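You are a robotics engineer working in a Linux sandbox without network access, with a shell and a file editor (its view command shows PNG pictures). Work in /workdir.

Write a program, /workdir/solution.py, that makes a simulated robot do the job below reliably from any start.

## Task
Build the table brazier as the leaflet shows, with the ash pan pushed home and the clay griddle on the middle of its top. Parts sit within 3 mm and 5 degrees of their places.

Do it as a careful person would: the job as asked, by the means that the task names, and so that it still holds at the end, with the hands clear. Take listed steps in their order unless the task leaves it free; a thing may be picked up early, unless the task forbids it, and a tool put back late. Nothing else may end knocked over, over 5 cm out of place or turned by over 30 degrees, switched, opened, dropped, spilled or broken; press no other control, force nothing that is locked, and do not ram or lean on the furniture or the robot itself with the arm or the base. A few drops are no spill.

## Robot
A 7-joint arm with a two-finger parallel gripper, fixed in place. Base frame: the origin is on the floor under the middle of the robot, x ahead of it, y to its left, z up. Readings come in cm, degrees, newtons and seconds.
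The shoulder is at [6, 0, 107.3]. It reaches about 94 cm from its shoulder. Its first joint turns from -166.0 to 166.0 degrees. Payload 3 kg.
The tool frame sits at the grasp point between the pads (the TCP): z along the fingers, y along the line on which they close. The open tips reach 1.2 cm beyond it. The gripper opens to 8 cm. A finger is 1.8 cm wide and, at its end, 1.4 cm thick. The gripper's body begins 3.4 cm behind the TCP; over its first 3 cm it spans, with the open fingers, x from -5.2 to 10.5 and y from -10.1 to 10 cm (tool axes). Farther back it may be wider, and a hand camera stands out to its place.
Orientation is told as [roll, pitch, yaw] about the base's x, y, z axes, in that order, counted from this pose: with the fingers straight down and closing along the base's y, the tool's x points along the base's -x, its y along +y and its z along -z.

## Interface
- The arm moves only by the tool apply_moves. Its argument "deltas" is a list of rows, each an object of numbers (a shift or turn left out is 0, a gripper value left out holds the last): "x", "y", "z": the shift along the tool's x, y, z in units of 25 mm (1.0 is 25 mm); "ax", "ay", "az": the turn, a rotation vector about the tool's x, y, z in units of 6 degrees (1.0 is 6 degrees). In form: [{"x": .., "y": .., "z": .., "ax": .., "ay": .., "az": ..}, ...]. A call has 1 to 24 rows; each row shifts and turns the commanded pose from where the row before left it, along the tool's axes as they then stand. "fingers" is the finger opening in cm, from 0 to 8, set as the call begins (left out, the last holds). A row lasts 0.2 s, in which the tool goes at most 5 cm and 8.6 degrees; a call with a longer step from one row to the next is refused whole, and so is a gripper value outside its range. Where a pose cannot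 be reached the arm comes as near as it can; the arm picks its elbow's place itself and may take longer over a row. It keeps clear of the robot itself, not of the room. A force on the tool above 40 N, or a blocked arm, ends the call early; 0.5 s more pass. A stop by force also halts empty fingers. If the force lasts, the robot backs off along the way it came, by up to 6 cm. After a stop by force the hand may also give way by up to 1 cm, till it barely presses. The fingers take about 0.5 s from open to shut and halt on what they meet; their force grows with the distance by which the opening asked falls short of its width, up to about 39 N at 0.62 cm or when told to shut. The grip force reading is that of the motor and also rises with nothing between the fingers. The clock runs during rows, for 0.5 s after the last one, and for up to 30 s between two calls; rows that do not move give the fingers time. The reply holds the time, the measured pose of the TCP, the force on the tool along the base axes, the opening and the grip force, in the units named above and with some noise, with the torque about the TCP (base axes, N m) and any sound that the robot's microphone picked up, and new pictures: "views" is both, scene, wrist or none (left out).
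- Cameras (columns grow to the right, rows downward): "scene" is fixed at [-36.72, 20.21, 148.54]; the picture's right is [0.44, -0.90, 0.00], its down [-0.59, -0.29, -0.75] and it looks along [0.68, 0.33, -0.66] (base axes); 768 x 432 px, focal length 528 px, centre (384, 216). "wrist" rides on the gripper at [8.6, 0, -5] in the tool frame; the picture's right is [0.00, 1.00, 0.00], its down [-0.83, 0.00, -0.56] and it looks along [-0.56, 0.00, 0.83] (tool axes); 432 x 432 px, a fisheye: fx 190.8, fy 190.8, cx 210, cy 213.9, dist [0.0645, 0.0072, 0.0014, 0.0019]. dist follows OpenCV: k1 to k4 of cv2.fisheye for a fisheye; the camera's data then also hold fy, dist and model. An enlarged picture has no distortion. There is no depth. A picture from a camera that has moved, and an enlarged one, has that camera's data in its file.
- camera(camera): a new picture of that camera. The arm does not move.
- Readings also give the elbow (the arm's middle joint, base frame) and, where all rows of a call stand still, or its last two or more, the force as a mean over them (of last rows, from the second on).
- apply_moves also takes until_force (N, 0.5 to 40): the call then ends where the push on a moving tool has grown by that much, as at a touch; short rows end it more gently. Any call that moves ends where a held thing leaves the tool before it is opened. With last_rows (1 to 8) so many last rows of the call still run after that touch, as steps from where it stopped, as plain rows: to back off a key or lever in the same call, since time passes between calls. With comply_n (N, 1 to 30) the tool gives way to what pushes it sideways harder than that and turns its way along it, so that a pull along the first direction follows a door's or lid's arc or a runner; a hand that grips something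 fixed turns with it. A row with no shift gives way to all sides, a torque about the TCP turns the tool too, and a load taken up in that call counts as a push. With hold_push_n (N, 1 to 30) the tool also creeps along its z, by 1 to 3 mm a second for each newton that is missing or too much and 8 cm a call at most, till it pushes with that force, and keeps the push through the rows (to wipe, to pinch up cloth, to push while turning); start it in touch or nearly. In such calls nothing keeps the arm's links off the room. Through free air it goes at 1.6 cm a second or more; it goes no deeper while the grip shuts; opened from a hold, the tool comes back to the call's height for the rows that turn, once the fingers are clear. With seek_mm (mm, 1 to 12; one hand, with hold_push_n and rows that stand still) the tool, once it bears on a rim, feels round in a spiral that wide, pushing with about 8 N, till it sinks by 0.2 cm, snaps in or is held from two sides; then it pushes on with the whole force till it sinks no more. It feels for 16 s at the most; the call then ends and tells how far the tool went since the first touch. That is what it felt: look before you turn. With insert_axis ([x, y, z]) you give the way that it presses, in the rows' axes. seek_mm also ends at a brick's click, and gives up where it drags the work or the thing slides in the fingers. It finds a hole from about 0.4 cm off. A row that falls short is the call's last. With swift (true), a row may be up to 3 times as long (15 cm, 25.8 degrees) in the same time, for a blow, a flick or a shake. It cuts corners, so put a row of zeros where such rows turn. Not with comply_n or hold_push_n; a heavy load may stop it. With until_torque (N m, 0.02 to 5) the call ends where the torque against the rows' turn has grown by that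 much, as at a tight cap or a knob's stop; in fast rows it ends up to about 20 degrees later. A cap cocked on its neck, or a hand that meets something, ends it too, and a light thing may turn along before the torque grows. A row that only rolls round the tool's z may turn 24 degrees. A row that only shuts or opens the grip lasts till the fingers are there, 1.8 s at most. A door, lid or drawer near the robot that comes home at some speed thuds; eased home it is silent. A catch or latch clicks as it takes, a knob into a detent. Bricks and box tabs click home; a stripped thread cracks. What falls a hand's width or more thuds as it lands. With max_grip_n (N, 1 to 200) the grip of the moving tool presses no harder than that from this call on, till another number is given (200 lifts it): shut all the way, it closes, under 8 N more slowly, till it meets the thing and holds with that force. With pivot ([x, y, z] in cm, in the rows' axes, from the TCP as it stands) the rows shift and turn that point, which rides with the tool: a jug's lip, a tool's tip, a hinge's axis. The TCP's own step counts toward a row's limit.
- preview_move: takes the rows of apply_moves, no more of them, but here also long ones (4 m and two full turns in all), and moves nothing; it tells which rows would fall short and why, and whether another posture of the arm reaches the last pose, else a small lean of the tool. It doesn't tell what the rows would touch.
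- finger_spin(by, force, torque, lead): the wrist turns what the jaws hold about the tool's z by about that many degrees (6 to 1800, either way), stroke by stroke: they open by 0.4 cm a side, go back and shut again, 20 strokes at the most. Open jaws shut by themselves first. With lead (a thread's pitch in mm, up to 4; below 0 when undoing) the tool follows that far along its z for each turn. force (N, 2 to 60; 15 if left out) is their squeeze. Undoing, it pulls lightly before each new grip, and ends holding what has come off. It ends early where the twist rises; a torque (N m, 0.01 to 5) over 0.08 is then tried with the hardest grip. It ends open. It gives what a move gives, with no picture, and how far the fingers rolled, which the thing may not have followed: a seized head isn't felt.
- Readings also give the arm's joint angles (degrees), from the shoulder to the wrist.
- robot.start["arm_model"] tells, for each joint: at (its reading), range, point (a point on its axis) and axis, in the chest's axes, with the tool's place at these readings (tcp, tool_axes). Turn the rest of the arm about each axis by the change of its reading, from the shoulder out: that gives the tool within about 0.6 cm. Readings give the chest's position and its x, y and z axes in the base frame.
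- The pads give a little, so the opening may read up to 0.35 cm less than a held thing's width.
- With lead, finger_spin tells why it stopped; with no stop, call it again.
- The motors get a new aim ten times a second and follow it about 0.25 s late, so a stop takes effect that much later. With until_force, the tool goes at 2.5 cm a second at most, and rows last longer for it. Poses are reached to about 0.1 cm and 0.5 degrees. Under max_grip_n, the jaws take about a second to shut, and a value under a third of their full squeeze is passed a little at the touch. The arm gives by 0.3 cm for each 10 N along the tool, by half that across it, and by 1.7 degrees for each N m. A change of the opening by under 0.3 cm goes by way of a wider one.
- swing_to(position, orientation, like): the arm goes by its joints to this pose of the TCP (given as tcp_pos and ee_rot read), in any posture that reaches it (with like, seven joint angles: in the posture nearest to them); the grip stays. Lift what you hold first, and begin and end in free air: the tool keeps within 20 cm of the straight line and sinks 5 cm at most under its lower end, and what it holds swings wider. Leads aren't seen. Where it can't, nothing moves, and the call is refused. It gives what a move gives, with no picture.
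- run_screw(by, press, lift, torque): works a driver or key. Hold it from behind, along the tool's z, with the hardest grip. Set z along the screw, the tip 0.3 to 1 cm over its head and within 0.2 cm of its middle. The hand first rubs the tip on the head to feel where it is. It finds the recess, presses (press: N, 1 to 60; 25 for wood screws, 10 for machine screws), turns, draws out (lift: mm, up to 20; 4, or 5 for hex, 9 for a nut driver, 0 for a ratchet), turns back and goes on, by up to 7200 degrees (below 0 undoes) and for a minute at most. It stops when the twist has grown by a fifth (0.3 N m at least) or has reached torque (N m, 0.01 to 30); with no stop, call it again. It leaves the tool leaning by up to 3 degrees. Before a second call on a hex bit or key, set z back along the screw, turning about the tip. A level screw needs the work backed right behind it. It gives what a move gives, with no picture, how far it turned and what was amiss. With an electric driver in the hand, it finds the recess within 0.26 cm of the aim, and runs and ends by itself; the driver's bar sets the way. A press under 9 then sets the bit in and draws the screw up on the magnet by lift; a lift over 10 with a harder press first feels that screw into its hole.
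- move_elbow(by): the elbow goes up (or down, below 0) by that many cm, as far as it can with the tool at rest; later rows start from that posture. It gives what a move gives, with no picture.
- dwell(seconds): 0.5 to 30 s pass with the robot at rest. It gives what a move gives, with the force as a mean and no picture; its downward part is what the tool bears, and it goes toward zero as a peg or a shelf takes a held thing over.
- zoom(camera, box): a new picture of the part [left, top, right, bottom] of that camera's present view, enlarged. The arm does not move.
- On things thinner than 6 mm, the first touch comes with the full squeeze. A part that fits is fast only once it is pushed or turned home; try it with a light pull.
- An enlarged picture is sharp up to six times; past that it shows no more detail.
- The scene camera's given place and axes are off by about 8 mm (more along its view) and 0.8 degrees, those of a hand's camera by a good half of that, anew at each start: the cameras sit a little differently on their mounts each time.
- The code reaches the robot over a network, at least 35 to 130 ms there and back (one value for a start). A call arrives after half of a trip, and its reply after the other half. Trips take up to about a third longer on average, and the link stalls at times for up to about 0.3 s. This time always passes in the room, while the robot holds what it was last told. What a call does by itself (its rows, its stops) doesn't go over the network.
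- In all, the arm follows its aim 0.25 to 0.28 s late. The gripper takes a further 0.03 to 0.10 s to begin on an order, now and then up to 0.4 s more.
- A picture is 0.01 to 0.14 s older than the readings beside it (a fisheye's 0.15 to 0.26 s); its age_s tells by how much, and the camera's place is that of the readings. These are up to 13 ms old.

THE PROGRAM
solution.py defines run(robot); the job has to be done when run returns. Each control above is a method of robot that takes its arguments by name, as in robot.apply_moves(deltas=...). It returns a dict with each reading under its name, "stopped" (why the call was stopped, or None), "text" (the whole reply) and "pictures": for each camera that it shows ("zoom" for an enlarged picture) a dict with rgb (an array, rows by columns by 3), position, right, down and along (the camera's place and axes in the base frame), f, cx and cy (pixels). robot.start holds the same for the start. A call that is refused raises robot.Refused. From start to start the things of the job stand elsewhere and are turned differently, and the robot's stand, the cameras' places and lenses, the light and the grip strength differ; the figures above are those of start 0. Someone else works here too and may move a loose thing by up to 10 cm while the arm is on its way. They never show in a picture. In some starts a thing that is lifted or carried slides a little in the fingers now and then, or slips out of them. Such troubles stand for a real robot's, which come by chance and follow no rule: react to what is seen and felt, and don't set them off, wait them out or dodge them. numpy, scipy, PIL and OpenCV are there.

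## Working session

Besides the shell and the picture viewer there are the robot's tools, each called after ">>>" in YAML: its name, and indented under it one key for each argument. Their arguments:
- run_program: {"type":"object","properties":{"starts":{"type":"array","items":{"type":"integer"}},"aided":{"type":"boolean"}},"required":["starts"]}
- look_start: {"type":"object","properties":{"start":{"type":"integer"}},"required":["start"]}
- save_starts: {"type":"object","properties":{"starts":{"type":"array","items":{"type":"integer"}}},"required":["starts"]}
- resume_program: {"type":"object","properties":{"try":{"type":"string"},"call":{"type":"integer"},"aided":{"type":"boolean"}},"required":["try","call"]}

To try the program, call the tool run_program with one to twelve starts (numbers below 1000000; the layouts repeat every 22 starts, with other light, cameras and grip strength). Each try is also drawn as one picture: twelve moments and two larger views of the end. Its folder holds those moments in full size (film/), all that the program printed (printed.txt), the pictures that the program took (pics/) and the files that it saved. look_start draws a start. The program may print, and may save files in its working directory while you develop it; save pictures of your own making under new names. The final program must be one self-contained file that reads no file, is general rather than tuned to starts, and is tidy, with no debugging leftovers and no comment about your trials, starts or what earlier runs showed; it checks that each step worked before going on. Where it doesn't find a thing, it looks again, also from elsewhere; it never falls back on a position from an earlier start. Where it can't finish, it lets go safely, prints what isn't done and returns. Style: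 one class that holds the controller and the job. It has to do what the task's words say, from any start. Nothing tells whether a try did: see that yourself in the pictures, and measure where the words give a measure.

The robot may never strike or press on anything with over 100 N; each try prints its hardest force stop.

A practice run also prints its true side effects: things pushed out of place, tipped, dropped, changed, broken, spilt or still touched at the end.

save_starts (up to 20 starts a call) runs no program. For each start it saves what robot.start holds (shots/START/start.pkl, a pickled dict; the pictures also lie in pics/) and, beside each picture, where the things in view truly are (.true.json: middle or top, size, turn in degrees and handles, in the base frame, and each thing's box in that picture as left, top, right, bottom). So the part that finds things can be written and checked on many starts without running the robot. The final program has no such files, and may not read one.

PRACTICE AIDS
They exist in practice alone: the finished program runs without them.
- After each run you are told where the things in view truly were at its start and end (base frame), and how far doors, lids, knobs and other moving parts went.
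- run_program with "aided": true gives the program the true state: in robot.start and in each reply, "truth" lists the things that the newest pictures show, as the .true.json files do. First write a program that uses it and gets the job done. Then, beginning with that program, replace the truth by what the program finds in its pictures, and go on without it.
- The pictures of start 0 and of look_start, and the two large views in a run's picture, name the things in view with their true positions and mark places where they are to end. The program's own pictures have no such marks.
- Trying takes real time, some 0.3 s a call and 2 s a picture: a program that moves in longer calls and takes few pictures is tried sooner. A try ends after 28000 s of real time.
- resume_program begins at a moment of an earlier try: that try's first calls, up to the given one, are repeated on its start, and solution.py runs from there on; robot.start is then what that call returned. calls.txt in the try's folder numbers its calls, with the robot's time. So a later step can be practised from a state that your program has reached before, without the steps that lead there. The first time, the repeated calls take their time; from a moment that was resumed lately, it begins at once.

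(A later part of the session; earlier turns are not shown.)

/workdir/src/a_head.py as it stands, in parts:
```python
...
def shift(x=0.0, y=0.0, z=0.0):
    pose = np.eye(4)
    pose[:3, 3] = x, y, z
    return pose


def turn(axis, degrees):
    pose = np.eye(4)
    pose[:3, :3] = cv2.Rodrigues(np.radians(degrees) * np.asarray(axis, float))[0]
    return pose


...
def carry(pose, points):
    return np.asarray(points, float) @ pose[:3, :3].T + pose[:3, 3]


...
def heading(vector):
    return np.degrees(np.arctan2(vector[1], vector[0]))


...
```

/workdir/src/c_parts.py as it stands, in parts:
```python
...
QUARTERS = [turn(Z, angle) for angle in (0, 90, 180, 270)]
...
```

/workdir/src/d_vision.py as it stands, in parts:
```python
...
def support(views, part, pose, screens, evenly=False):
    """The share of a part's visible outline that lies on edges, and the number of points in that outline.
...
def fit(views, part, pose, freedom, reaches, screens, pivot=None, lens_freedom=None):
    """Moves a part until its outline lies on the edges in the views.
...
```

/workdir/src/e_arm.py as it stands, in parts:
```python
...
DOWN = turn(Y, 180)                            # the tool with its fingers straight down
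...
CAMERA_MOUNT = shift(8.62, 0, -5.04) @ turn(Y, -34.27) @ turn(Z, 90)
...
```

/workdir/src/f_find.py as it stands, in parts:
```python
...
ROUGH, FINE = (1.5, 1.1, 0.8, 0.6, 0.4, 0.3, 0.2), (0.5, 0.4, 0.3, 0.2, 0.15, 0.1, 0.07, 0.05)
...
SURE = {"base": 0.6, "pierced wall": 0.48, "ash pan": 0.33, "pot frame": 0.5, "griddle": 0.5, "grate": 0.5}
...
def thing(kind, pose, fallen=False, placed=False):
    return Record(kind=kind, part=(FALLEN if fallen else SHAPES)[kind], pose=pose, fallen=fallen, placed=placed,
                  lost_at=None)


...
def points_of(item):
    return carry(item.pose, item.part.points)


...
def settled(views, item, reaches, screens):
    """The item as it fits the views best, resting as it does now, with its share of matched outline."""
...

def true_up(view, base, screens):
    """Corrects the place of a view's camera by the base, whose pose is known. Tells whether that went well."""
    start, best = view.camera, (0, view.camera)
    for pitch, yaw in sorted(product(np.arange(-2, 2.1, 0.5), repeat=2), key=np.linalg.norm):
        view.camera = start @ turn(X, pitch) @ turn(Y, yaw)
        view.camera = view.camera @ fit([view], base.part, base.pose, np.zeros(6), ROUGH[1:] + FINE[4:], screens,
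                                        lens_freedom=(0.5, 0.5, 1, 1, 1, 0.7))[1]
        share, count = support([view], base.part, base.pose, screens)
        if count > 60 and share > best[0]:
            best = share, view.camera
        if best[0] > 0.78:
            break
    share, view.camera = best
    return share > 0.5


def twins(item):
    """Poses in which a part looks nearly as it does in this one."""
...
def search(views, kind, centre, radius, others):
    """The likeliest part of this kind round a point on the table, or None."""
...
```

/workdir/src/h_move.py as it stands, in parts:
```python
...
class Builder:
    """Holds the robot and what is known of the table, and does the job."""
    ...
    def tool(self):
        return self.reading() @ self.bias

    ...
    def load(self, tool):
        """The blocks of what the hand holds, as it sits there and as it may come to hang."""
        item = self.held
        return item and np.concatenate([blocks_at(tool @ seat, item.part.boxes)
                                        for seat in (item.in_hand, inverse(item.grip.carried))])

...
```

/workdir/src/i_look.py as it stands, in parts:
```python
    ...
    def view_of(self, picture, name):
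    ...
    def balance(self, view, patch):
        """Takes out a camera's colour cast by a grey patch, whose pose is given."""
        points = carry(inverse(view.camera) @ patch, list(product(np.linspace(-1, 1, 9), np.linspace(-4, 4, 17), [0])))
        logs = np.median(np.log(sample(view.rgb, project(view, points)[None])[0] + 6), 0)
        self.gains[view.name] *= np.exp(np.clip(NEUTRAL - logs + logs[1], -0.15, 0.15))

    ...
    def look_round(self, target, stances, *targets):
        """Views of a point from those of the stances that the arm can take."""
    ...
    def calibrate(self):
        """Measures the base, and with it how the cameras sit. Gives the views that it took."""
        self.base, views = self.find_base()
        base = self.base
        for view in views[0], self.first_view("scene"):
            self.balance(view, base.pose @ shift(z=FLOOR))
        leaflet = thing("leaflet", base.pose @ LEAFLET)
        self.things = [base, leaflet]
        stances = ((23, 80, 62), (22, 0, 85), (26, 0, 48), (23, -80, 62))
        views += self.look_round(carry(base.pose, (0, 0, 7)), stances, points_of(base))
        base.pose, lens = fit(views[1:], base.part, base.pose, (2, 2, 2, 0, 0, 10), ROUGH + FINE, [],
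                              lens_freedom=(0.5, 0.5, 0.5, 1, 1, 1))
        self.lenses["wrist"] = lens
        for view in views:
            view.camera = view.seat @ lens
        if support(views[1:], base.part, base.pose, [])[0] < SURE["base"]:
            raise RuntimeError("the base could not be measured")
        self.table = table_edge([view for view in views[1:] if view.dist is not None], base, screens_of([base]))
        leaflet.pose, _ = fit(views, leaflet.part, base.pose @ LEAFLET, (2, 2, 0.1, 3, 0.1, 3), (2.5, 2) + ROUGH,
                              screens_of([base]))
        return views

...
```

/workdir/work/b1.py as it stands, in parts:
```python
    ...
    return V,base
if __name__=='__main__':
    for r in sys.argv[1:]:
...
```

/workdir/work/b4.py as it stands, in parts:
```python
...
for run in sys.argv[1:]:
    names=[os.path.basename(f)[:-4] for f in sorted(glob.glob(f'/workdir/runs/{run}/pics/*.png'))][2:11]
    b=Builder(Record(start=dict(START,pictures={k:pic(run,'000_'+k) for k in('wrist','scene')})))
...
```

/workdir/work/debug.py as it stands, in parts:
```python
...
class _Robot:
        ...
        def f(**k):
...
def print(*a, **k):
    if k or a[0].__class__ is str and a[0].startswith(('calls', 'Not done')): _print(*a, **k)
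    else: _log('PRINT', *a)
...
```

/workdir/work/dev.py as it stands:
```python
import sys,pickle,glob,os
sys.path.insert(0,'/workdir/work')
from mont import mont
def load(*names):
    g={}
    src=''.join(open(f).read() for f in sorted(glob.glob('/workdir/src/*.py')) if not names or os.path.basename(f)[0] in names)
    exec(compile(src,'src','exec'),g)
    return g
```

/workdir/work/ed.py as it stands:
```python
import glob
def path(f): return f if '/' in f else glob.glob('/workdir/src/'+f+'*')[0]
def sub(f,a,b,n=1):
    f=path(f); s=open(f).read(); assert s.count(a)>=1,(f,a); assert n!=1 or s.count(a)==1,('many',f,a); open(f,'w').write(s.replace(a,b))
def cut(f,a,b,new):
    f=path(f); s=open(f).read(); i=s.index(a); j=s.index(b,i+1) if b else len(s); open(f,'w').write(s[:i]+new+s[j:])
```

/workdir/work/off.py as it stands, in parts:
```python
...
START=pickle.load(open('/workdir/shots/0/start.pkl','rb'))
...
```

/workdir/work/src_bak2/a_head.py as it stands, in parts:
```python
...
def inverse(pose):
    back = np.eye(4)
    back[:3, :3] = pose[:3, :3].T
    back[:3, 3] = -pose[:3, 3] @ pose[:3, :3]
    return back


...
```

```bash
cd /workdir/work && ls ../runs/084_start576/pics | head -12; cat off.py; cat debug.py | head -130; grep -h "^ base" ../runs/08[34]_start*/log.txt | awk '{print $2}' | sort | uniq -c | tr '\n' ' '
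```

```text
000_scene.json
000_scene.png
000_wrist.json
000_wrist.png
002_wrist.json
002_wrist.png
005_wrist.json
005_wrist.png
006_zoom.json
006_zoom.png
008_wrist.json
008_wrist.png
import sys,glob,pickle,time,re,numpy as np
from dev import load
M=load(); globals().update({k:v for k,v in M.items() if not k.startswith('__')})
START=pickle.load(open('/workdir/shots/0/start.pkl','rb'))
def rel(D): return '(%.2f %.2f %.2f | %.1f %.1f %.1f)' % (*D[:3, 3], *Rotation.from_matrix(D[:3, :3]).as_euler('xyz', degrees=True))
def builder(f):
    d=pickle.load(open(glob.glob(f)[0],'rb')); views,st=d if isinstance(d,tuple) else ([],d)
    views=[Record(**dict(v,rgb=v['rgb'].astype(np.float32))) for v in views]
    b=Builder(Record(start=START,Refused=RuntimeError)); vars(b).update(st['rest']); b.lenses=st['lenses']; b.bias=np.eye(4)
    b.things=[Record(part=(FALLEN if t.get('fallen') else SHAPES)[t['kind']], **{k:(Record(**v) if isinstance(v,dict) else v) for k,v in t.items()}) for t in st['things']]
    for t in b.things: t.fallen=getattr(t,'fallen',False); t.lost_at=getattr(t,'lost_at',None)
    b.base=b.things[0]; b.table.pose=st.get('table',b.base.pose@shift(y=-18.9)); b.held=next((t for t,h in zip(b.things,st['held']) if h),None)
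    for k,p in STEPS[:len(b.done)]: b.base.part=joined(b.base.part,SHAPES[k],p)
    if views: put(b,views[0].hand[0],5.15)
    return b,views
def put(b,T,w=8):
    b.reply={'tcp_pos':T[:3,3],'ee_rot':Rotation.from_matrix((T@DOWN)[:3,:3]).as_euler('xyz',degrees=True),'grip_width':w,'joint angles':np.degrees(postures(b.arm,T)[0][0])}


# ================================================================ development only
import pickle, time, traceback, os, warnings; warnings.simplefilter("ignore", UserWarning)
_LOG = open('log.txt', 'w'); _N = [0]; _CALLS = [0]; _B = [None]
def _log(*a): print(*a, file=_LOG, flush=True)
def _rel(P, ref=None):
    if ref is None: ref = _B[0].base.pose if _B[0].base else np.eye(4)
    D = inverse(ref) @ P
    return '(%.2f %.2f %.2f | %.1f %.1f %.1f)' % (*D[:3, 3], *Rotation.from_matrix(D[:3, :3]).as_euler('xyz', degrees=True))
def _overlay(v, things):
    im = np.clip(v.rgb[..., ::-1], 0, 255).astype(np.uint8).copy()
    im = cv2.resize(im, None, fx=1.5, fy=1.5, interpolation=cv2.INTER_CUBIC)
    for o in things:
        m = match(v, v.camera, o.part, o.pose, screens_of(things, o), 0.1)
        if m is None: continue
        hit = (m.clear > 0.12) & (np.abs(m.offsets) < np.maximum(1.1, 0.06 * m.scale))
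        for p, h in zip(m.pixels, hit): cv2.circle(im, tuple(np.round(((p + .5) * 1.5 - .5) * 8).astype(int)), 8, (0, 255, 0) if h else (255, 0, 255), -1, cv2.LINE_AA, 3)
    return im
def _save(label, views, things):
    ims = [_overlay(v, things) for v in views[-6:]]
    if not ims: return
    h = max(i.shape[0] for i in ims)
    _N[0] += 1; name = 'd%03d_%s' % (_N[0], label.replace(' ', '_'))
    cv2.imwrite(name + '.jpg', np.hstack([np.pad(i, ((0, h - i.shape[0]), (0, 0), (0, 0))) for i in ims]))
    pickle.dump(([dict(vars(v), rgb=np.round(v.rgb).astype(np.uint8)) for v in views], _state(_B[0])), open(name + '.pkl', 'wb'))
    return name
def _state(b):
    return dict(lenses=b.lenses, bias=b.bias, things=[{k: (vars(v) if isinstance(v, Record) else v) for k, v in vars(t).items() if k != 'part'} for t in b.things],
                held=[t is b.held for t in b.things], dropped=[t is b.dropped for t in b.things], rest={k: v for k, v in vars(b).items() if k not in ('robot', 'reply', 'arm', 'bias', 'lenses', 'things', 'base', 'held', 'dropped', 'stuck', 'scene', 'calibrate', 'survey', 'table', '_truth', 'troubles') and not callable(v)}, table=b.table.pose)
class _Robot:
    def __init__(s, r): s.r = r; s.start = r.start; s.Refused = r.Refused
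    def __getattr__(s, n):
        def f(**k):
            r = getattr(s.r, n)(**k); _CALLS[0] += 1
            if n not in ('zoom', 'camera', 'preview_move'):
                T = shift(*r['tcp_pos']); T[:3, :3] = Rotation.from_euler('xyz', r['ee_rot'], degrees=True).as_matrix()
                _log('   #%d t%.1f %s%s %s' % (_CALLS[0], r['t'], n[:5], len(k.get('deltas', '')), {a: (round(v, 2) if isinstance(v, float) else v) for a, v in k.items() if a != 'deltas'}), _rel(T), 'F', r.get('mean force', r['ft_force']), 'T', r['wrist_torque'], 'w', r['grip_width'], r['grasp_force'],
                     'q', np.round(r['joint angles']).astype(int).tolist() if len(k.get('deltas', '')) > 6 or n != 'apply_moves' else '', r['stopped'] or '',
                     ' '.join(l for l in r['text'].split('\n') if any(w in l for w in ('reach', 'sound', 'heard', 'thud', 'click', 'short', 'leant'))))
            if r.get('truth'): _B[0]._truth = r['truth']
            return r
        return f
def _truth_of(kind):
    return [(t['centre'], t['yaw'], t['tilt']) for t in getattr(_B[0], '_truth', []) if kind in t['name']]
def _err(it):
    T = _truth_of(it.kind)
    if not T: return ''
    c, yaw, tilt = min(T, key=lambda t: np.linalg.norm(middle(it) - t[0]))
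    return 'err %s tilt %.0f/%d' % ((middle(it) - c).round(1), slant(it.pose[:3, 2]), tilt)
def _wrap(name, before=None, after=None):
    f = getattr(Builder, name, None)
    if f is None: return
    def g(self, *a, **k):
        ctx = before(self, *a, **k) if before else None
        try: r = f(self, *a, **k)
        except RuntimeError as e:
            if not getattr(e, 'told', 0): _log('RAISE in', name, e); e.told = 1
            raise
        if after: after(self, ctx, r, *a, **k)
        return r
    setattr(Builder, name, g)
_VIEWS = [[]]
_wrap('look', after=lambda s, c, r, *a, **k: _VIEWS.__setitem__(0, r))
_wrap('calibrate', after=lambda s, c, r: _log('CAL', _rel(s.base.pose, np.eye(4)), 'lens', _rel(s.lenses['wrist'], np.eye(4)), 'table', _rel(s.table.pose)))
_wrap('spot', after=lambda s, c, r, views, *a: _log('SPOT', _save('spot', [v for v in views if v.dist is not None], s.things), 'missing', s.missing(), *['\n     %s %.2f %s' % (t.kind, getattr(t, 'score', 0), _rel(t.pose)) for t in s.things]))
_wrap('remeasure', before=lambda s, it, v, *a, **k: it.pose, after=lambda s, c, r, it, v, *a, **k: _log('REMEASURE', it.kind, r, _rel(it.pose), 'change', _rel(it.pose, c), _err(it), _save('re_' + it.kind, v, s.things)))
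def _sight(s, c, r, *a, **k):
    it = s.held
    _log('SIGHT', it.kind, 'base', _rel(s.base.pose, c[1]), 'item', _rel(it.pose), 'from grip', _rel(it.in_hand @ it.grip.carried, np.eye(4)), ['%.2f/%d' % support([v], it.part, it.pose, screens_of(s.things, it), True) for v in r], _err(it), _save('sight_' + it.kind, r, s.things))
_wrap('sight', before=lambda s, *a, **k: (s.held.in_hand, s.base.pose), after=_sight)
_wrap('follow_base', before=lambda s, *a: s.base.pose, after=lambda s, c, r, v: _log('   BASE', _rel(s.base.pose, c), '%.2f/%d' % support(v, s.base.part, s.base.pose, screens_of(s.things, s.base))))
_wrap('slide', before=lambda s, it, press, off, *a: _log('SLIDE', it.kind, _rel(press.pose @ DOWN), (off @ s.base.pose[:3, :3]).round(1), 'shove' * (press.way is not None)))
_ALL = [[]]
_wrap('look_round', after=lambda s, c, r, *a, **k: _ALL[0].extend(r))
def _again(s):
    _log('AGAIN call', _CALLS[0]); pickle.dump(_state(s), open('state%d.pkl' % _CALLS[0], 'wb')); _ALL[0] = []; return s.dropped
_wrap('find_again', before=_again, after=lambda s, c, r: _log('FOUND', *['%s %.2f %s fallen %s placed %s %s' % (t.kind, t.score, _rel(t.pose), t.fallen, t.placed, _err(t)) for t in s.things[-1:] if t.kind == c.kind and hasattr(t, 'score')], _save('again', _ALL[0], s.things)))
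_wrap('glide', after=lambda s, c, r, *a, **k: _log('      @', _rel(s.held.pose)) if s.held else None)
_wrap('sweep', after=lambda s, c, r, *a: _log('SWEEP', r, _rel(s.held.pose)))
_wrap('route', after=lambda s, c, r, *a: _log('   route %.1f %d' % (r[0], len(r[1]))) if r[0] < -0.2 else None)
_wrap('take', before=lambda s, it, grip, *a: _log('TAKE', it.kind, _rel(grip.carried @ DOWN, np.eye(4)), 'open', grip.opening, 'scoop %.0f short %.1f' % (gap(grip.pose, grip.carried)[1], grip.short)))
def _install(s, work, *a, **k):
    if a: _log('INSTALL', a[0], 'call', _CALLS[0], 'cpu %.0f' % time.process_time()); pickle.dump(_state(s), open('state%d.pkl' % _CALLS[0], 'wb'))
_wrap('persist', before=_install)
Builder.install = lambda s, *a: s.persist(s.work_on, *a)
def _round(s, *a, **k):
    _log('ROUND call', _CALLS[0]); pickle.dump(_state(s), open('state%d.pkl' % _CALLS[0], 'wb'))
_wrap('choose', before=_round)
for _n in ('push_home', 'put_down', 'travel', 'enter', 'sink', 'let_go', 'locate', 'advance'): _wrap(_n)
_print = print
def print(*a, **k):
    if k or a[0].__class__ is str and a[0].startswith(('calls', 'Not done')): _print(*a, **k)
    else: _log('PRINT', *a)
def run(robot):
    b = _B[0] = Builder(_Robot(robot)); t0 = time.time()
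    try:
        if RESUME:
            import base64
            st = pickle.loads(base64.b64decode(RESUME[1])); _CALLS[0] = RESUME[0] + 1
            b.lenses, b.bias = st['lenses'], st['bias']; vars(b).update(st['rest']); b.arm = Record(**st['arm'])
            b.things = [Record(part=(FALLEN if t.get('fallen') else SHAPES)[t['kind']], **{k: (Record(**v) if isinstance(v, dict) else v) for k, v in t.items()}) for t in st['things']]
            for t in b.things: t.fallen = getattr(t, 'fallen', False); t.lost_at = getattr(t, 'lost_at', None)
            b.dropped = next((t for t, d in zip(b.things, st.get('dropped', [hasattr(t, 'origin') for t in b.things])) if d), None)
            b.base = b.things[0]; b.table.pose = st.get('table', b.base.pose @ shift(y=-18.9))
            for t in b.things: t.pose[:3, :3] = Rotation.from_matrix(t.pose[:3, :3]).as_matrix()
            if 'done' not in st['rest']:
                n = sum(t.placed for t in b.things); b.things = [t for t in b.things if not t.placed]; b.done = [k for k, _ in STEPS[:n]]
            for k, p in STEPS[:len(b.done)]: b.base.part = joined(b.base.part, SHAPES[k], p)
            b.calibrate = lambda *a: []
            b.robot.start = dict(b.robot.start, pictures=robot.camera(camera='scene')['pictures'])
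        EXPERIMENT(b)
    except Exception:
        traceback.print_exc(file=_LOG); _print(traceback.format_exc()[-100:])
    print('calls', _CALLS[0], 't', b.reply['t'], 'real %.0f cpu %.0f' % (time.time() - t0, time.process_time()))
def EXPERIMENT(b):
    if RESUME: all(b.install(*step) for step in STEPS[len(b.done):])
    else: b.build()
RESUME = None
```

```bash
cd /workdir/src && cat a_head.py c_parts.py
```

```text
"""Builds the table brazier.

Every part is found by fitting its shape to the hand camera's pictures, once on the
table and once more in the fingers, and is then brought home under force control.
Lengths are in cm, angles in degrees, poses are 4 x 4 matrices in the robot's frame.
"""
from itertools import compress, product
from types import SimpleNamespace as Record

import cv2
import numpy as np
from numpy.linalg import inv as inverse
from scipy import ndimage
from scipy.spatial import KDTree
from scipy.spatial.transform import Rotation

X, Y, Z = np.eye(3)


# ---------------------------------------------------------------- poses

def shift(x=0.0, y=0.0, z=0.0):
    pose = np.eye(4)
    pose[:3, 3] = x, y, z
    return pose


def turn(axis, degrees):
    pose = np.eye(4)
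    pose[:3, :3] = cv2.Rodrigues(np.radians(degrees) * np.asarray(axis, float))[0]
    return pose


def nudge(step):
    """The pose of a shift (cm) and a rotation vector (radians)."""
    pose = shift(*step[:3])
    pose[:3, :3] = cv2.Rodrigues(np.array(step[3:], float))[0]
    return pose


def carry(pose, points):
    return np.asarray(points, float) @ pose[:3, :3].T + pose[:3, 3]


def rotation_vector(matrix):
    return Rotation.from_matrix(matrix[:3, :3]).as_rotvec()


def gap(a, b):
    """Distance and angle between two poses."""
    between = inverse(a) @ b
    return np.linalg.norm(between[:3, 3]), np.degrees(np.linalg.norm(rotation_vector(between)))


def aside(a, b):
    """How far the one pose is from lying straight above the other; a turn counts at 6 cm from its axis."""
    return np.linalg.norm(a[:2, 3] - b[:2, 3]) + gap(a, b)[1] / 10


def heading(vector):
    return np.degrees(np.arctan2(vector[1], vector[0]))


def slant(vector):
    """Angle between a unit vector and straight up."""
    return np.degrees(np.arccos(np.clip(vector[2], -1, 1)))


def wrap(degrees):
    return (degrees + 180) % 360 - 180


def unit(vector):
    return vector / np.maximum(np.linalg.norm(vector, axis=-1, keepdims=True), 1e-9)


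# ---------------------------------------------------------------- the kit

FLOOR, POST_TOP, PIN_TOP = 1.8, 10.9, 11.9     # heights on the base, from the table
GROOVE = 6.6                                   # from the base's middle to a wall's plane
WALL_HEIGHT, LEDGE = 9.0, 3.8                  # from a wall's lower edge
SHEET = 0.12                                   # half a wall's thickness
HANDLE_OUT, HANDLE_UP = 1.7, 6.8
RACK_FLOOR, RACK_TOP, RACK_SLOTS = 0.8, 2.2, (-6.0, -2.75, 0.45, 5.05)
FRAME_HEIGHT = 2.1
WALL_WEIGHT = 2.3                              # newtons, of the heaviest
UPRIGHT = turn(X, 90)
QUARTERS = [turn(Z, angle) for angle in (0, 90, 180, 270)]


def fourfold(corner):
    return [tuple(carry(quarter, (*point, 0))[:2]) for quarter in QUARTERS for point in corner]


def rounded_square(half, radius):
    return fourfold(circle(half - radius, half - radius, radius, 8)[:3])


def base_shape():
    """Origin on the table amid the posts; the apron points along -y."""
    plate = rounded_square(7.8, 0.8)
    plate[9:9] = [(-5, -7.8), (-5, -10.5), (5, -10.5), (5, -7.8)]
    solids = [prism(plate, 1.2, FLOOR - 0.02, IRON, blocks=[(-7.8, 7.8, -7.8, 7.8), (-5, 5, -10.5, -7.8)])]
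    for quarter in QUARTERS:
        solids += [block(5.8, 7.39, 5.8, 7.39, FLOOR, POST_TOP - 0.01, IRON, place=quarter, ends=(1,)),
                   prism(circle(6.95, 6.95, 0.3, 12), POST_TOP, PIN_TOP - 0.12, ANY, place=quarter, ends=(1,))]
    return shape(*solids)


def wall_shape(tint, notch=False, handle=False):
    """Origin amid the lower edge, z up, y towards the outside. Bare steel mirrors, so its top edge shines."""
    plate = [(6, 0), (6.3, 0.6), (6.3, WALL_HEIGHT), (-6.3, WALL_HEIGHT), (-6.3, 0.6), (-6, 0)]
    blocks = None
    if notch:
        plate += [(-4.3, 0), (-4.3, 3), (4.3, 3), (4.3, 0)]
        blocks = [(-6.3, 6.3, 3, WALL_HEIGHT), (-6.3, -4.3, 0, 3), (4.3, 6.3, 0, 3)]
    solids = [prism(plate, -SHEET, SHEET, tint, place=UPRIGHT, blocks=blocks)]
    if tint == ANY:
        solids.append(block(-6.3, 6.3, -SHEET, SHEET, WALL_HEIGHT + 0.002, WALL_HEIGHT + 0.004, SHINE))
    if handle:
        rod = circle(0, 0, 0.17, 12)
        solids += [block(-4, 4, -1.5, -0.1, LEDGE - 0.25, LEDGE, tint),
                   prism(rod, -2.1, 2.1, METAL, place=shift(0, HANDLE_OUT, HANDLE_UP) @ turn(Y, 90), ends=())]
        solids += [prism(rod, 0.1, 1.3, METAL, place=shift(x, 0, HANDLE_UP) @ turn(X, -90), ends=())
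                   for x in (-2.5, 2.5)]
    return shape(*solids)


def cornered(wall):
    """A wall with the short edges across its corners: all that tells how it sits when it is seen edge on."""
    def across(z, faces, shade):
        edges = [[(side * 6.3, y, z), (side * 6.3, y + 0.01, z), *(unit(np.array(pair, float)) * (side, 1, 1))]
                 for side in (1, -1) for y in np.linspace(-0.03, 0.02, 8) for pair in faces]
        return Record(edges=np.array(edges), tint=shade, boxes=[(4 * Z, 4 * Z)])
    corners = shape(across(WALL_HEIGHT, [(X, Z), (X, -Z)], ANY), across(0.6, [(5 * X + Z, 2 * X - Z)], wall.tints[0]))
    return joined(wall, corners, np.eye(4))


def pan_shape():
    """Origin under the middle of the front plate's back; the tray lies along +y."""
    return shape(block(-3.98, 3.98, 0, 12.03, 0, 2.32, METAL), block(-4.8, 4.8, -0.22, 0, 0, 3.4, RED),
                 block(-0.65, 0.65, -2.72, -0.22, 0.5, 2.48, BROWN))


def grate_shape():
    """The fin stands along x."""
    slots = [rectangle(x - 0.4, x + 0.4, y, y + 4.2) for x in np.arange(-3, 4) * 1.5 for y in (-5, 0.8)]
    return shape(prism(fourfold([(6.3, 5.65), (5.65, 5.65), (5.65, 6.3)]), 0, 0.4, IRON, holes=slots),
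                 block(-1.3, 1.3, -0.48, 0.48, 0.4, 3, IRON, ends=(1,)), spacing=0.4)


def frame_shape():
    holes = [rounded_square(5.2, 0.3)] + [circle(x, y, 0.4, 12) for x, y in fourfold([(6.95, 6.95)])]
    bands = [(-7.8, 7.8, 5.2, 7.8), (-7.8, 7.8, -7.8, -5.2), (5.2, 7.8, -5.2, 5.2), (-7.8, -5.2, -5.2, 5.2)]
    return shape(prism(rounded_square(7.8, 0.5), 0, 0.3, RED, holes=holes, blocks=bands),
                 *[block(5.32, 7.68, -0.28, 0.28, 0.3, FRAME_HEIGHT - 0.03, RED, place=quarter, ends=(1,))
                   for quarter in QUARTERS])


def griddle_shape():
    """The lugs stand on the x axis."""
    dish = [(-x, x, -y, y) for x, y in ((8.0, 2.1), (7.1, 4.2), (5.8, 5.8), (4.2, 7.1), (2.1, 8.0))]
    rim = prism(circle(0, 0, 8.3, 90), 1.25, 1.28, CLAY, blocks=dish)
    rim.boxes.append(((-5.2, -5.2, 0), (5.2, 5.2, 1.2)))
    return shape(rim, *[block(7.25, 8.1, -1.5, 1.5, 1.3, 2.95, CLAY, place=half, ends=(1,)) for half in QUARTERS[::2]])


def rack_shape():
    ribs = [block(-7.46, 7.46, y + side - 0.28, y + side + 0.28, RACK_FLOOR, RACK_TOP, ANY, ends=(1,))
            for y in RACK_SLOTS for side in (-0.48, 0.48)]
    return shape(block(-7.5, 7.5, -8, 8, 0, RACK_FLOOR, ANY), *ribs, spacing=0.6)


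def leaflet_shape():
    """Origin amid the lower edge; the board lies in the x-y plane and faces +z."""
    return shape(block(-21, 21, 0, 30, -0.3, 0, PAPER), spacing=1.0)


def table_shape():
    """Origin on the front edge, which alone is drawn; y points inwards."""
    front = Record(edges=np.array([[(-45, 0, 0), (45, 0, 0), -Y, Z]], float), tint=ANY,
                   boxes=[((-99, 0, -75), (99, 199, 0))])
    return shape(front, spacing=1.0)


SHAPES = {"base": base_shape(), "pierced wall": wall_shape(ANY), "handle wall": wall_shape(BLUE, handle=True),
          "draught wall": wall_shape(RED, notch=True), "ash pan": pan_shape(), "grate": grate_shape(),
          "pot frame": frame_shape(), "griddle": griddle_shape(), "rack": rack_shape(),
          "leaflet": leaflet_shape(), "table": table_shape()}
FALLEN = {**SHAPES, "pierced wall": wall_shape(METAL)}
HOLES = np.array([(1.4 * column, 0, z) for z in (5.5, 7.0) for column in range(-3, 4)])
VENTS = shape(*[prism(circle(x, z, 0.28, 8)[::-1], -SHEET, SHEET, ANY, place=UPRIGHT) for x, _, z in HOLES])
LEAFLET = shift(3, 20.3, 0.45) @ turn(X, 60.6)      # where it leans, seen from the base
```

```bash
cd /workdir/work && cat ../runs/084_start576/pics/002_wrist.json; echo; head -5 ../runs/084_start576/calls.txt | cut -c1-200; ls ../runs | awk -F_ '{print $1}' | uniq -c | awk '$1>3' | tr '\n' ' '; cat ../src/l_job.py; sed -n 1,60p ../src/h_move.py
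```

```text
{"position": [16.23, 40.03, 117.43], "right": [-0.9695, 0.245, 0.0015], "down": [0.2033, 0.8008, 0.5633], "along": [0.1368, 0.5465, -0.8262], "f": 190.8, "cx": 210.0, "cy": 213.9, "fy": 190.8, "dist": [0.0645, 0.0072, 0.0014, 0.0019], "model": "fisheye", "age_s": 0.219}
1 3.1 s apply_moves
2 3.9 s apply_moves
3 8.3 s apply_moves
4 9.1 s apply_moves
5 9.2 s zoom
     12 008       6 029      12 031      10 033      12 034       4 035      10 037      12 038      12 041      12 046       6 051      12 059      12 062      12 063      12 069      10 079      12 083      12 084     # ------------------------------------------------------------ the job

    def offset(self, item, place):
        """How far an item is from a place; sixteen degrees count for a centimetre."""
        goals = [thing(item.kind, self.base.pose @ place @ twin) for twin in SYMMETRY[item.kind]]
        return min(max(np.linalg.norm(middle(item) - middle(goal)), gap(goal.pose, item.pose)[1] / 16)
                   for goal in goals)

    def at_home(self, item, place):
        return self.offset(item, place) < TOLERANCES.get(item.kind, 0.3)

    def in_the_way(self, item, place):
        return clearance(blocks_of([item]), blocks_of([thing(item.kind, self.base.pose @ place)])) < 0.1

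    def slides(self, item):
        """The ways in which an item may be slid: pushed lengthwise as it leans (True) or borne on (False)."""
        if not item.kind.endswith("wall"):
            return [False] * (item.kind in ("grate", "ash pan") and not self.on_base(item))
        handle_up = item.kind == "handle wall" and item.pose[2, 1] > 0.9
        leans = item.fallen and abs(item.pose[2, 1]) < 0.985 and not handle_up
        return [True] * bool(leans) + [False] * bool(lies_flat(item))

    def advance(self, item, place, views):
        """Takes an item to its place, or else to where it can be taken from."""
        if item.kind == "ash pan" and item.placed:
            return self.push_home(item)
        goals = [place]
        if place is WALL_PLACES["right"]:      # the other side may serve for the time being
            if any(self.in_the_way(other, place) for other in self.others(item) if other.kind == item.kind):
                goals = [] if item.placed else [WALL_PLACES["left"]]
            elif lies(item):
                goals.append(WALL_PLACES["left"])
        options = [self.fittings(item, [goal]) for goal in goals]
        for need, sideways in ((0.7, False), (0.3, False), (0.3, True), (0.1, True), (0.02, True))[item.fallen:]:
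            usable = [[grip for grip in grips if grip.merit > need and (sideways or grip.feel or not grip.short)]
                      for grips in options]
            for grips in filter(None, usable):
                grip = self.best_grip(item, grips, need)
                if grip:
                    self.take(item, grip, views)
                    return self.fit_in(grip.place)
            grips = sum(usable, [])
            for leans in self.slides(item) if grips else ():
                slide = self.slide_for(item, grips, need, leans)
                if slide:
                    return self.slide(item, *slide, views)
            stopover = grips and self.stopover_for(item, grips, need)
            if stopover:
                self.take(item, stopover[0], views)
                return self.put_down(stopover[1])
        for need, leans in product((0.5, 0.1), self.slides(item)):
            slide = lifts_for(item) and self.slide_for(item, lifts_for(item), need, leans)
            if slide:
                return self.slide(item, *slide, views)
        self.stuck = item
        raise RuntimeError(f"the hand cannot get at the {item.kind}")

    def choose(self, kind, place):
        """The item of this kind to work on next: one that is begun or in the way, else the easiest to take."""
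        def waiting():
            return [item for item in self.things if item.kind == kind]

        def trouble(item):
            merit = self.holds(item, [item.pose], grips_for(item)).max()
            return (item is self.stuck,
                    2 * lies(item) - 4 * item.placed - 8 * self.in_the_way(item, place) - np.clip(merit, -0.5, 1))

        if not waiting():
            self.survey([])
        if not waiting():
            self.dropped = thing(kind, self.base.pose @ place)
            raise RuntimeError(f"the {kind} is nowhere to be seen")
        return min(waiting(), key=trouble)

    def recover(self):
        """Frees the hand after a mishap."""
        try:
            if self.held:
                self.put_back()
            self.step(4 * Z, 0.8, until_force=10, fingers=min(8.0, self.reply["grip_width"] + 1.5))
        except self.troubles as mishap:
            print(mishap)

    def work_on(self, kind, place):
        """Looks at a part of this kind and takes it a step nearer to its place. Tells whether it sits there already."""
        self.untwist()
        if self.dropped:
            self.find_again()
        item = self.choose(kind, place)
        views = self.locate(item, place)
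        self.ground = footprint(self.ground, self.things)
        if not self.at_home(item, place):
            self.advance(item, place, views)
            self.stuck = None
            return False
        self.base.part, self.things = joined(self.base.part, item.part, place), self.others(item)
        self.done.append(kind)
        return True

    def take_stock(self):
        self.survey(self.calibrate())
        self.ground = footprint([], self.things)
        return True

    def persist(self, work, *details):
        """Repeats a piece of work till it tells of success, or the same mishap keeps coming. Tells which it was."""
        mishaps = []
        for _ in range(ROUNDS):
            try:
                if work(*details):
                    return True
            except self.troubles as mishap:
                print(mishap)
                mishaps.append(str(mishap))
                self.recover()
                if mishaps.count(mishaps[-1]) == PATIENCE:
                    break
        return False

    def build(self):
        if not (self.persist(self.take_stock) and all(self.persist(self.work_on, *step) for step in STEPS)):
            print("Not done:", ", ".join(kind for kind, _ in STEPS[len(self.done):]))


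def run(robot):
    Builder(robot).build()


# ---------------------------------------------------------------- the job

KIT = ("pot frame", "griddle", "draught wall", "handle wall", "handle wall", "pierced wall", "rack", "grate",
       "ash pan")
TOLERANCES = {"ash pan": 0.22, "griddle": 0.2, "grate": 0.8}      # the grate is dark, and its walls keep it in place
# A stance is the camera's distance, azimuth and elevation; in a survey it follows the point looked at, from the base.
SURVEYS = (((20, 2, 30, -45, 75), (32, 8, 34, 0, 60), (20, 4, 31, 45, 68)),
           ((-20, 3, 32, 0, 75), (18, -3, 26, 0, 88), (36, 0, 30, -30, 72), (22, 12, 30, 20, 65)),
           ((-22, 8, 28, 40, 65), (0, 12, 27, -60, 75), (20, -4, 27, -70, 60), (38, 0, 28, 40, 65)))
SEARCH_STANCES = (((26, 0, 85), (26, -70, 60), (26, 70, 60)),
                  ((34, 0, 55), (32, -120, 70), (32, 120, 70), (36, 30, 80)))
ROUNDS, PATIENCE = 16, 5                       # tries at a step: in all, and with one and the same mishap
TABLE_GUESS = 74.0
INLAND = 17.0                                  # the front wall, raised at the table's edge, could fall over it


class Builder:
    """Holds the robot and what is known of the table, and does the job."""

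    def __init__(self, robot):
        self.robot, self.reply = robot, robot.start
        self.troubles = (RuntimeError, ValueError, LookupError, cv2.error, robot.Refused)
        self.arm = arm_from(robot.start)
        self.bias = np.eye(4)
        self.lenses = {"wrist": np.eye(4), "scene": np.eye(4)}
        self.gains = {"wrist": np.ones(3), "scene": np.ones(3)}
        self.things, self.done, self.attempts, self.mirages, self.ground = [], [], [], [], []
        self.base = self.held = self.dropped = self.stuck = None
        self.table = thing("table", shift(0, -99, TABLE_GUESS))

    # ------------------------------------------------------------ moving

    def reading(self):
        pose = shift(*self.reply["tcp_pos"])
        pose[:3, :3] = Rotation.from_euler("xyz", self.reply["ee_rot"], degrees=True).as_matrix()
        return pose @ DOWN

    def tool(self):
        return self.reading() @ self.bias

    def joints(self):
        return np.radians(self.reply["joint angles"])

    def level(self):
        return self.table.pose[2, 3]

    def others(self, *left_out):
        return [item for item in self.things if item is not self.held and all(item is not x for x in left_out)]

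    def send(self, poses, **options):
        """Takes the tool through these poses, a row each. Tells whether nothing stopped it."""
        rows = []
        for before, after in zip([self.tool()] + poses, poses):
            step = inverse(before) @ after
            values = np.r_[step[:3, 3] / 2.5, np.degrees(rotation_vector(step)) / 6]
            rows.append(dict(zip(("x", "y", "z", "ax", "ay", "az"), map(float, values))))
        for first in range(0, len(rows), 24):
            self.reply = self.robot.apply_moves(deltas=rows[first:first + 24], **options)
```

View /workdir/runs/084_start576/pics/002_wrist.png

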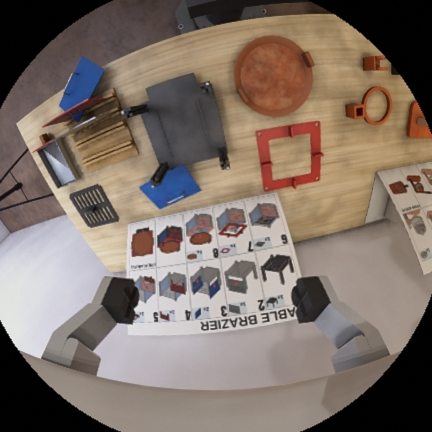

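```bash
cd /workdir/work && cat > e40.py <<'EOF'
from off import *
import json,os
from PIL import Image
def pic(f):
    d=json.load(open(f[:-4]+'.json')); d['rgb']=np.array(Image.open(f).convert('RGB')); return d
def replay(run):
    files=sorted(glob.glob(run+'/pics/*.png'))
    start=dict(START,pictures={'scene':pic(files[0]),'wrist':pic(files[1])})
    b=Builder(Record(start=start,Refused=RuntimeError))
    def see(f):
        p=pic(f); seat=shift(*p['position']); seat[:3,:3]=Rotation.from_matrix(np.c_[p['right'],p['down'],p['along']]).as_matrix()
        if 'dist' in p: T=seat@inverse(CAMERA_MOUNT); b.reply={'tcp_pos':T[:3,3],'ee_rot':Rotation.from_matrix((T@DOWN)[:3,:3]).as_euler('xyz',degrees=True),'grip_width':8}
        return b.view_of(p,'wrist')
    first=see(files[1]); b.balance(first, first.seat @ inverse(CAMERA_MOUNT) @ shift(2.3, 0, -5) @ turn(Y, 90))
    return b,see,files
if __name__=='__main__':
  for run in sorted(sum([glob.glob('../runs/%s*'%a) for a in sys.argv[1:]],[])):
    b,see,files=replay(run)
    v=[see(files[2])]; t0=time.time()
    base=search(v,'base',np.r_[b.tool()[:2,3],74],28,[])
    if base is None: print(run,'none'); continue
    one=[settled(v,thing('base',base.pose@q),ROUGH[1:]+FINE[4:6],[]).score for q in QUARTERS]
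    vs=[see(f) for f in files[3:11]]
    out=[]
    for q in QUARTERS:
        pose,lens=fit(vs,base.part,base.pose@q,(2,2,2,0,0,10),ROUGH+FINE,[],lens_freedom=(0.5,0.5,0.5,1,1,1))
        for w in vs: w.camera=w.seat@lens
        out.append(support(vs,base.part,pose,[])[0])
        for w in vs: w.camera=w.seat
    print(run[8:],'%.2f'%base.score,'yaw %4.0f'%heading(base.pose[:3,0]),np.round(one,2),np.round(out,2),'%.0fs'%(time.time()-t0),flush=True)
EOF
(python3 e40.py 084 079 > o1.txt &  python3 e40.py 083 069 > o2.txt; wait); cat o1.txt o2.txt
```

```text
079_start548 0.79 yaw  -45 [0.79 0.78 0.75 0.75] [0.9  0.76 0.77 0.76] 3s
079_start549 0.89 yaw    0 [0.89 0.79 0.72 0.74] [0.88 0.74 0.73 0.72] 3s
079_start550 0.91 yaw    0 [0.91 0.79 0.75 0.74] [0.91 0.77 0.77 0.76] 3s
079_start551 0.78 yaw   -0 [0.77 0.72 0.65 0.62] [0.91 0.78 0.75 0.75] 3s
079_start552 0.88 yaw   -0 [0.88 0.74 0.73 0.74] [0.89 0.75 0.74 0.75] 3s
079_start553 0.78 yaw    0 [0.78 0.72 0.66 0.75] [0.88 0.76 0.74 0.74] 3s
079_start554 0.82 yaw   -0 [0.82 0.66 0.66 0.63] [0.85 0.73 0.72 0.7 ] 3s
079_start555 0.70 yaw  -46 [0.7  0.61 0.64 0.59] [0.88 0.76 0.75 0.74] 3s
079_start556 0.89 yaw   -0 [0.89 0.73 0.74 0.73] [0.88 0.76 0.73 0.72] 3s
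079_start557 0.91 yaw    0 [0.91 0.74 0.74 0.75] [0.87 0.75 0.73 0.73] 3s
084_start570 0.84 yaw  -45 [0.84 0.74 0.74 0.77] [0.9  0.75 0.75 0.75] 3s
084_start571 0.92 yaw    0 [0.92 0.8  0.76 0.77] [0.88 0.74 0.73 0.73] 3s
084_start572 0.82 yaw    0 [0.82 0.72 0.71 0.7 ] [0.88 0.77 0.75 0.74] 3s
084_start573 0.81 yaw   -0 [0.81 0.62 0.67 0.6 ] [0.89 0.76 0.73 0.73] 3s
084_start574 0.82 yaw   -0 [0.82 0.69 0.65 0.64] [0.86 0.73 0.72 0.71] 3s
084_start575 0.69 yaw   -0 [0.68 0.59 0.6  0.59] [0.87 0.74 0.72 0.72] 3s
084_start576 0.63 yaw   88 [0.63 0.57 0.58 0.63] [0.75 0.74 0.73 0.89] 3s
084_start577 0.88 yaw  -45 [0.88 0.75 0.7  0.74] [0.9  0.76 0.75 0.74] 3s
084_start578 0.83 yaw    0 [0.83 0.72 0.69 0.68] [0.86 0.75 0.72 0.71] 3s
084_start579 0.86 yaw   -0 [0.86 0.68 0.68 0.68] [0.87 0.74 0.73 0.72] 3s
084_start580 0.85 yaw   -1 [0.85 0.67 0.67 0.66] [0.85 0.73 0.71 0.71] 3s
084_start581 0.80 yaw   -0 [0.8  0.74 0.71 0.64] [0.91 0.76 0.76 0.76] 3s
069_start536 0.89 yaw    0 [0.89 0.75 0.71 0.71] [0.89 0.75 0.73 0.73] 3s
069_start537 0.62 yaw    1 [0.62 0.55 0.55 0.53] [0.87 0.74 0.73 0.73] 3s
069_start538 0.81 yaw  -45 [0.81 0.67 0.63 0.64] [0.91 0.77 0.76 0.75] 3s
069_start539 0.80 yaw   -0 [0.8  0.71 0.69 0.66] [0.87 0.74 0.73 0.73] 3s
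069_start540 0.84 yaw    0 [0.84 0.68 0.71 0.7 ] [0.9  0.76 0.75 0.74] 3s
069_start541 0.81 yaw   -0 [0.81 0.73 0.72 0.74] [0.87 0.75 0.73 0.73] 3s
069_start542 0.81 yaw   -0 [0.81 0.69 0.68 0.67] [0.91 0.76 0.76 0.75] 3s
069_start543 0.74 yaw  -45 [0.73 0.63 0.68 0.63] [0.88 0.76 0.75 0.74] 3s
069_start544 0.90 yaw  -45 [0.9  0.77 0.75 0.76] [0.9  0.76 0.75 0.74] 3s
069_start545 0.64 yaw   -0 [0.63 0.57 0.55 0.5 ] [0.84 0.73 0.71 0.7 ] 3s
069_start546 0.87 yaw   -0 [0.87 0.76 0.75 0.74] [0.9  0.77 0.76 0.74] 3s
069_start547 0.71 yaw  -45 [0.71 0.65 0.6  0.55] [0.9  0.76 0.76 0.75] 3s
083_start558 0.81 yaw   -0 [0.8  0.65 0.7  0.64] [0.87 0.74 0.73 0.72] 3s
083_start559 0.87 yaw   -0 [0.87 0.74 0.72 0.7 ] [0.9  0.76 0.75 0.74] 3s
083_start560 0.89 yaw  -45 [0.89 0.73 0.72 0.72] [0.89 0.75 0.74 0.73] 3s
083_start561 0.78 yaw   -0 [0.78 0.65 0.62 0.62] [0.89 0.75 0.74 0.74] 3s
083_start562 0.76 yaw    0 [0.76 0.65 0.63 0.62] [0.88 0.74 0.73 0.74] 3s
083_start563 0.86 yaw   -0 [0.86 0.76 0.72 0.71] [0.88 0.76 0.75 0.74] 3s
083_start564 0.90 yaw    0 [0.9  0.76 0.76 0.76] [0.87 0.73 0.73 0.72] 3s
083_start565 0.82 yaw  -45 [0.82 0.72 0.7  0.73] [0.87 0.73 0.73 0.72] 3s
083_start566 0.88 yaw  -45 [0.88 0.75 0.73 0.73] [0.88 0.76 0.75 0.74] 3s
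083_start567 0.76 yaw   -0 [0.76 0.68 0.63 0.61] [0.84 0.72 0.7  0.69] 3s
083_start568 0.80 yaw    0 [0.8  0.73 0.73 0.7 ] [0.84 0.74 0.72 0.7 ] 3s
083_start569 0.85 yaw  -45 [0.85 0.74 0.71 0.73] [0.87 0.75 0.73 0.73] 3s
```

```bash
cd /workdir/work && cp -r ../src src_bak14 && cat > p1.py <<'EOF'
from ed import *
sub('i','''        views += self.look_round(carry(base.pose, (0, 0, 7)), stances, points_of(base))
        base.pose, lens = fit(views[1:], base.part, base.pose, (2, 2, 2, 0, 0, 10), ROUGH + FINE, [],
                              lens_freedom=(0.5, 0.5, 0.5, 1, 1, 1))
        self.lenses["wrist"] = lens
        for view in views:
            view.camera = view.seat @ lens
        if support(views[1:], base.part, base.pose, [])[0] < SURE["base"]:
            raise RuntimeError("the base could not be measured")
''','''        close = self.look_round(carry(base.pose, (0, 0, 7)), stances, points_of(base))
        fits = [fit(close, base.part, pose, (2, 2, 2, 0, 0, 10), ROUGH + FINE, [], lens_freedom=(0.5, 0.5, 0.5, 1, 1, 1))
                for pose in twins(base)]
        shares = [support(through(lens, close), base.part, pose, [])[0] for pose, lens in fits]
        if max(shares) < SURE["base"]:
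            raise RuntimeError("the base could not be measured")
        base.pose, lens = fits[np.argmax(shares)]
        self.lenses["wrist"] = self.lenses["wrist"] @ lens
        views = through(lens, views + close)
''')
sub('f','''def true_up(view, base, screens):''','''def through(lens, views):
    """The views with their cameras shifted on the mount."""
    return [Record(**{**vars(view), "camera": view.camera @ lens}) for view in views]


def true_up(view, base, screens):''')
EOF
python3 p1.py; awk 'length>120{print FILENAME": "FNR}' ../src/*; grep -n "def fit" -A48 ../src/d_vision.py | head -80
```

```text
../src/i_look.py: 82
149:def fit(views, part, pose, freedom, reaches, screens, pivot=None, lens_freedom=None):
150-    """Moves a part until its outline lies on the edges in the views.
151-
152-    `freedom` tells how far (cm, degrees) it may well be off along and about the axes of `pivot`.
153-    With `lens_freedom`, the camera's seat on the hand is corrected too. Gives both results.
154-    """
155-    pivot = pose if pivot is None else pivot
156-    spread = np.r_[freedom, np.zeros(6) if lens_freedom is None else lens_freedom]
157-    stiffness = 1 / np.maximum(spread * np.tile(np.repeat([1, np.pi / 180], 3), 2), 1e-6) ** 2
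158-    local, state = inverse(pivot) @ pose, np.zeros(12)
159-    for reach in reaches:
160-        pose = pivot @ nudge(state[:6]) @ local
161-        square, pull = np.diag(stiffness), -stiffness * state
162-        for view in views:
163-            camera = view.camera @ nudge(state[6:])
164-            m = match(view, camera, part, pose, screens, reach)
165-            if m is None:
166-                continue
167-            world = carry(pose, part.points[m.index])
168-            points = carry(inverse(camera), world)
169-            slope = np.stack([np.sum((project(view, points + 1e-3 * axis) - m.pixels) * m.normals, 1)
170-                              for axis in np.eye(3)], 1) / 1e-3
171-            own = slope @ camera[:3, :3].T @ pivot[:3, :3]
172-            own *= np.abs(own) > 0.1 * np.linalg.norm(own, axis=1, keepdims=True)      # so slight a pull is mostly blur
173-            lever = carry(inverse(pivot), world) - state[:3]
174-            rows = np.c_[own, np.cross(lever, own), -slope, -np.cross(points, slope)]
175-            weight = m.clear / (1 + (m.offsets / np.maximum(0.5 * reach * m.scale, 0.8)) ** 2) ** 2
176-            weight /= 3 + (m.scale * (0.03 + 0.4 * reach)) ** 2
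177-            square += rows.T @ (rows * weight[:, None])
178-            pull += rows.T @ (weight * m.offsets)
179-        state += np.linalg.solve(square, pull)
180-    return pivot @ nudge(state[:6]) @ local, nudge(state[6:])
181-
182-
183-def filling(part):
184-    """Points inside a part, with their tints and their weights."""
185-    inside, owners = [], []
186-    for (low, high), owner in zip(part.boxes, part.box_owners):
187-        counts = np.maximum(1, np.round((high - low) / 0.7)).astype(int)
188-        lattice = np.stack(np.meshgrid(*[(np.arange(n) + 0.5) / n for n in counts]), -1).reshape(-1, 3)
189-        inside.append(low + lattice * (high - low))
190-        owners += [owner] * len(lattice)
191-    tints = part.tints[np.searchsorted(part.owners, owners)]
192-    weights = np.bincount(tints)[tints] ** -0.8 * np.select([tints == ANY, tints == METAL], [0.001, 0.4], 1)
193-    return np.concatenate(inside), tints, weights / weights.sum()
194-
195-
196-def tinted(views, part, pose, screens):
197-    """How well the colours where a part should show go with its tints, from 0 to 1."""
```

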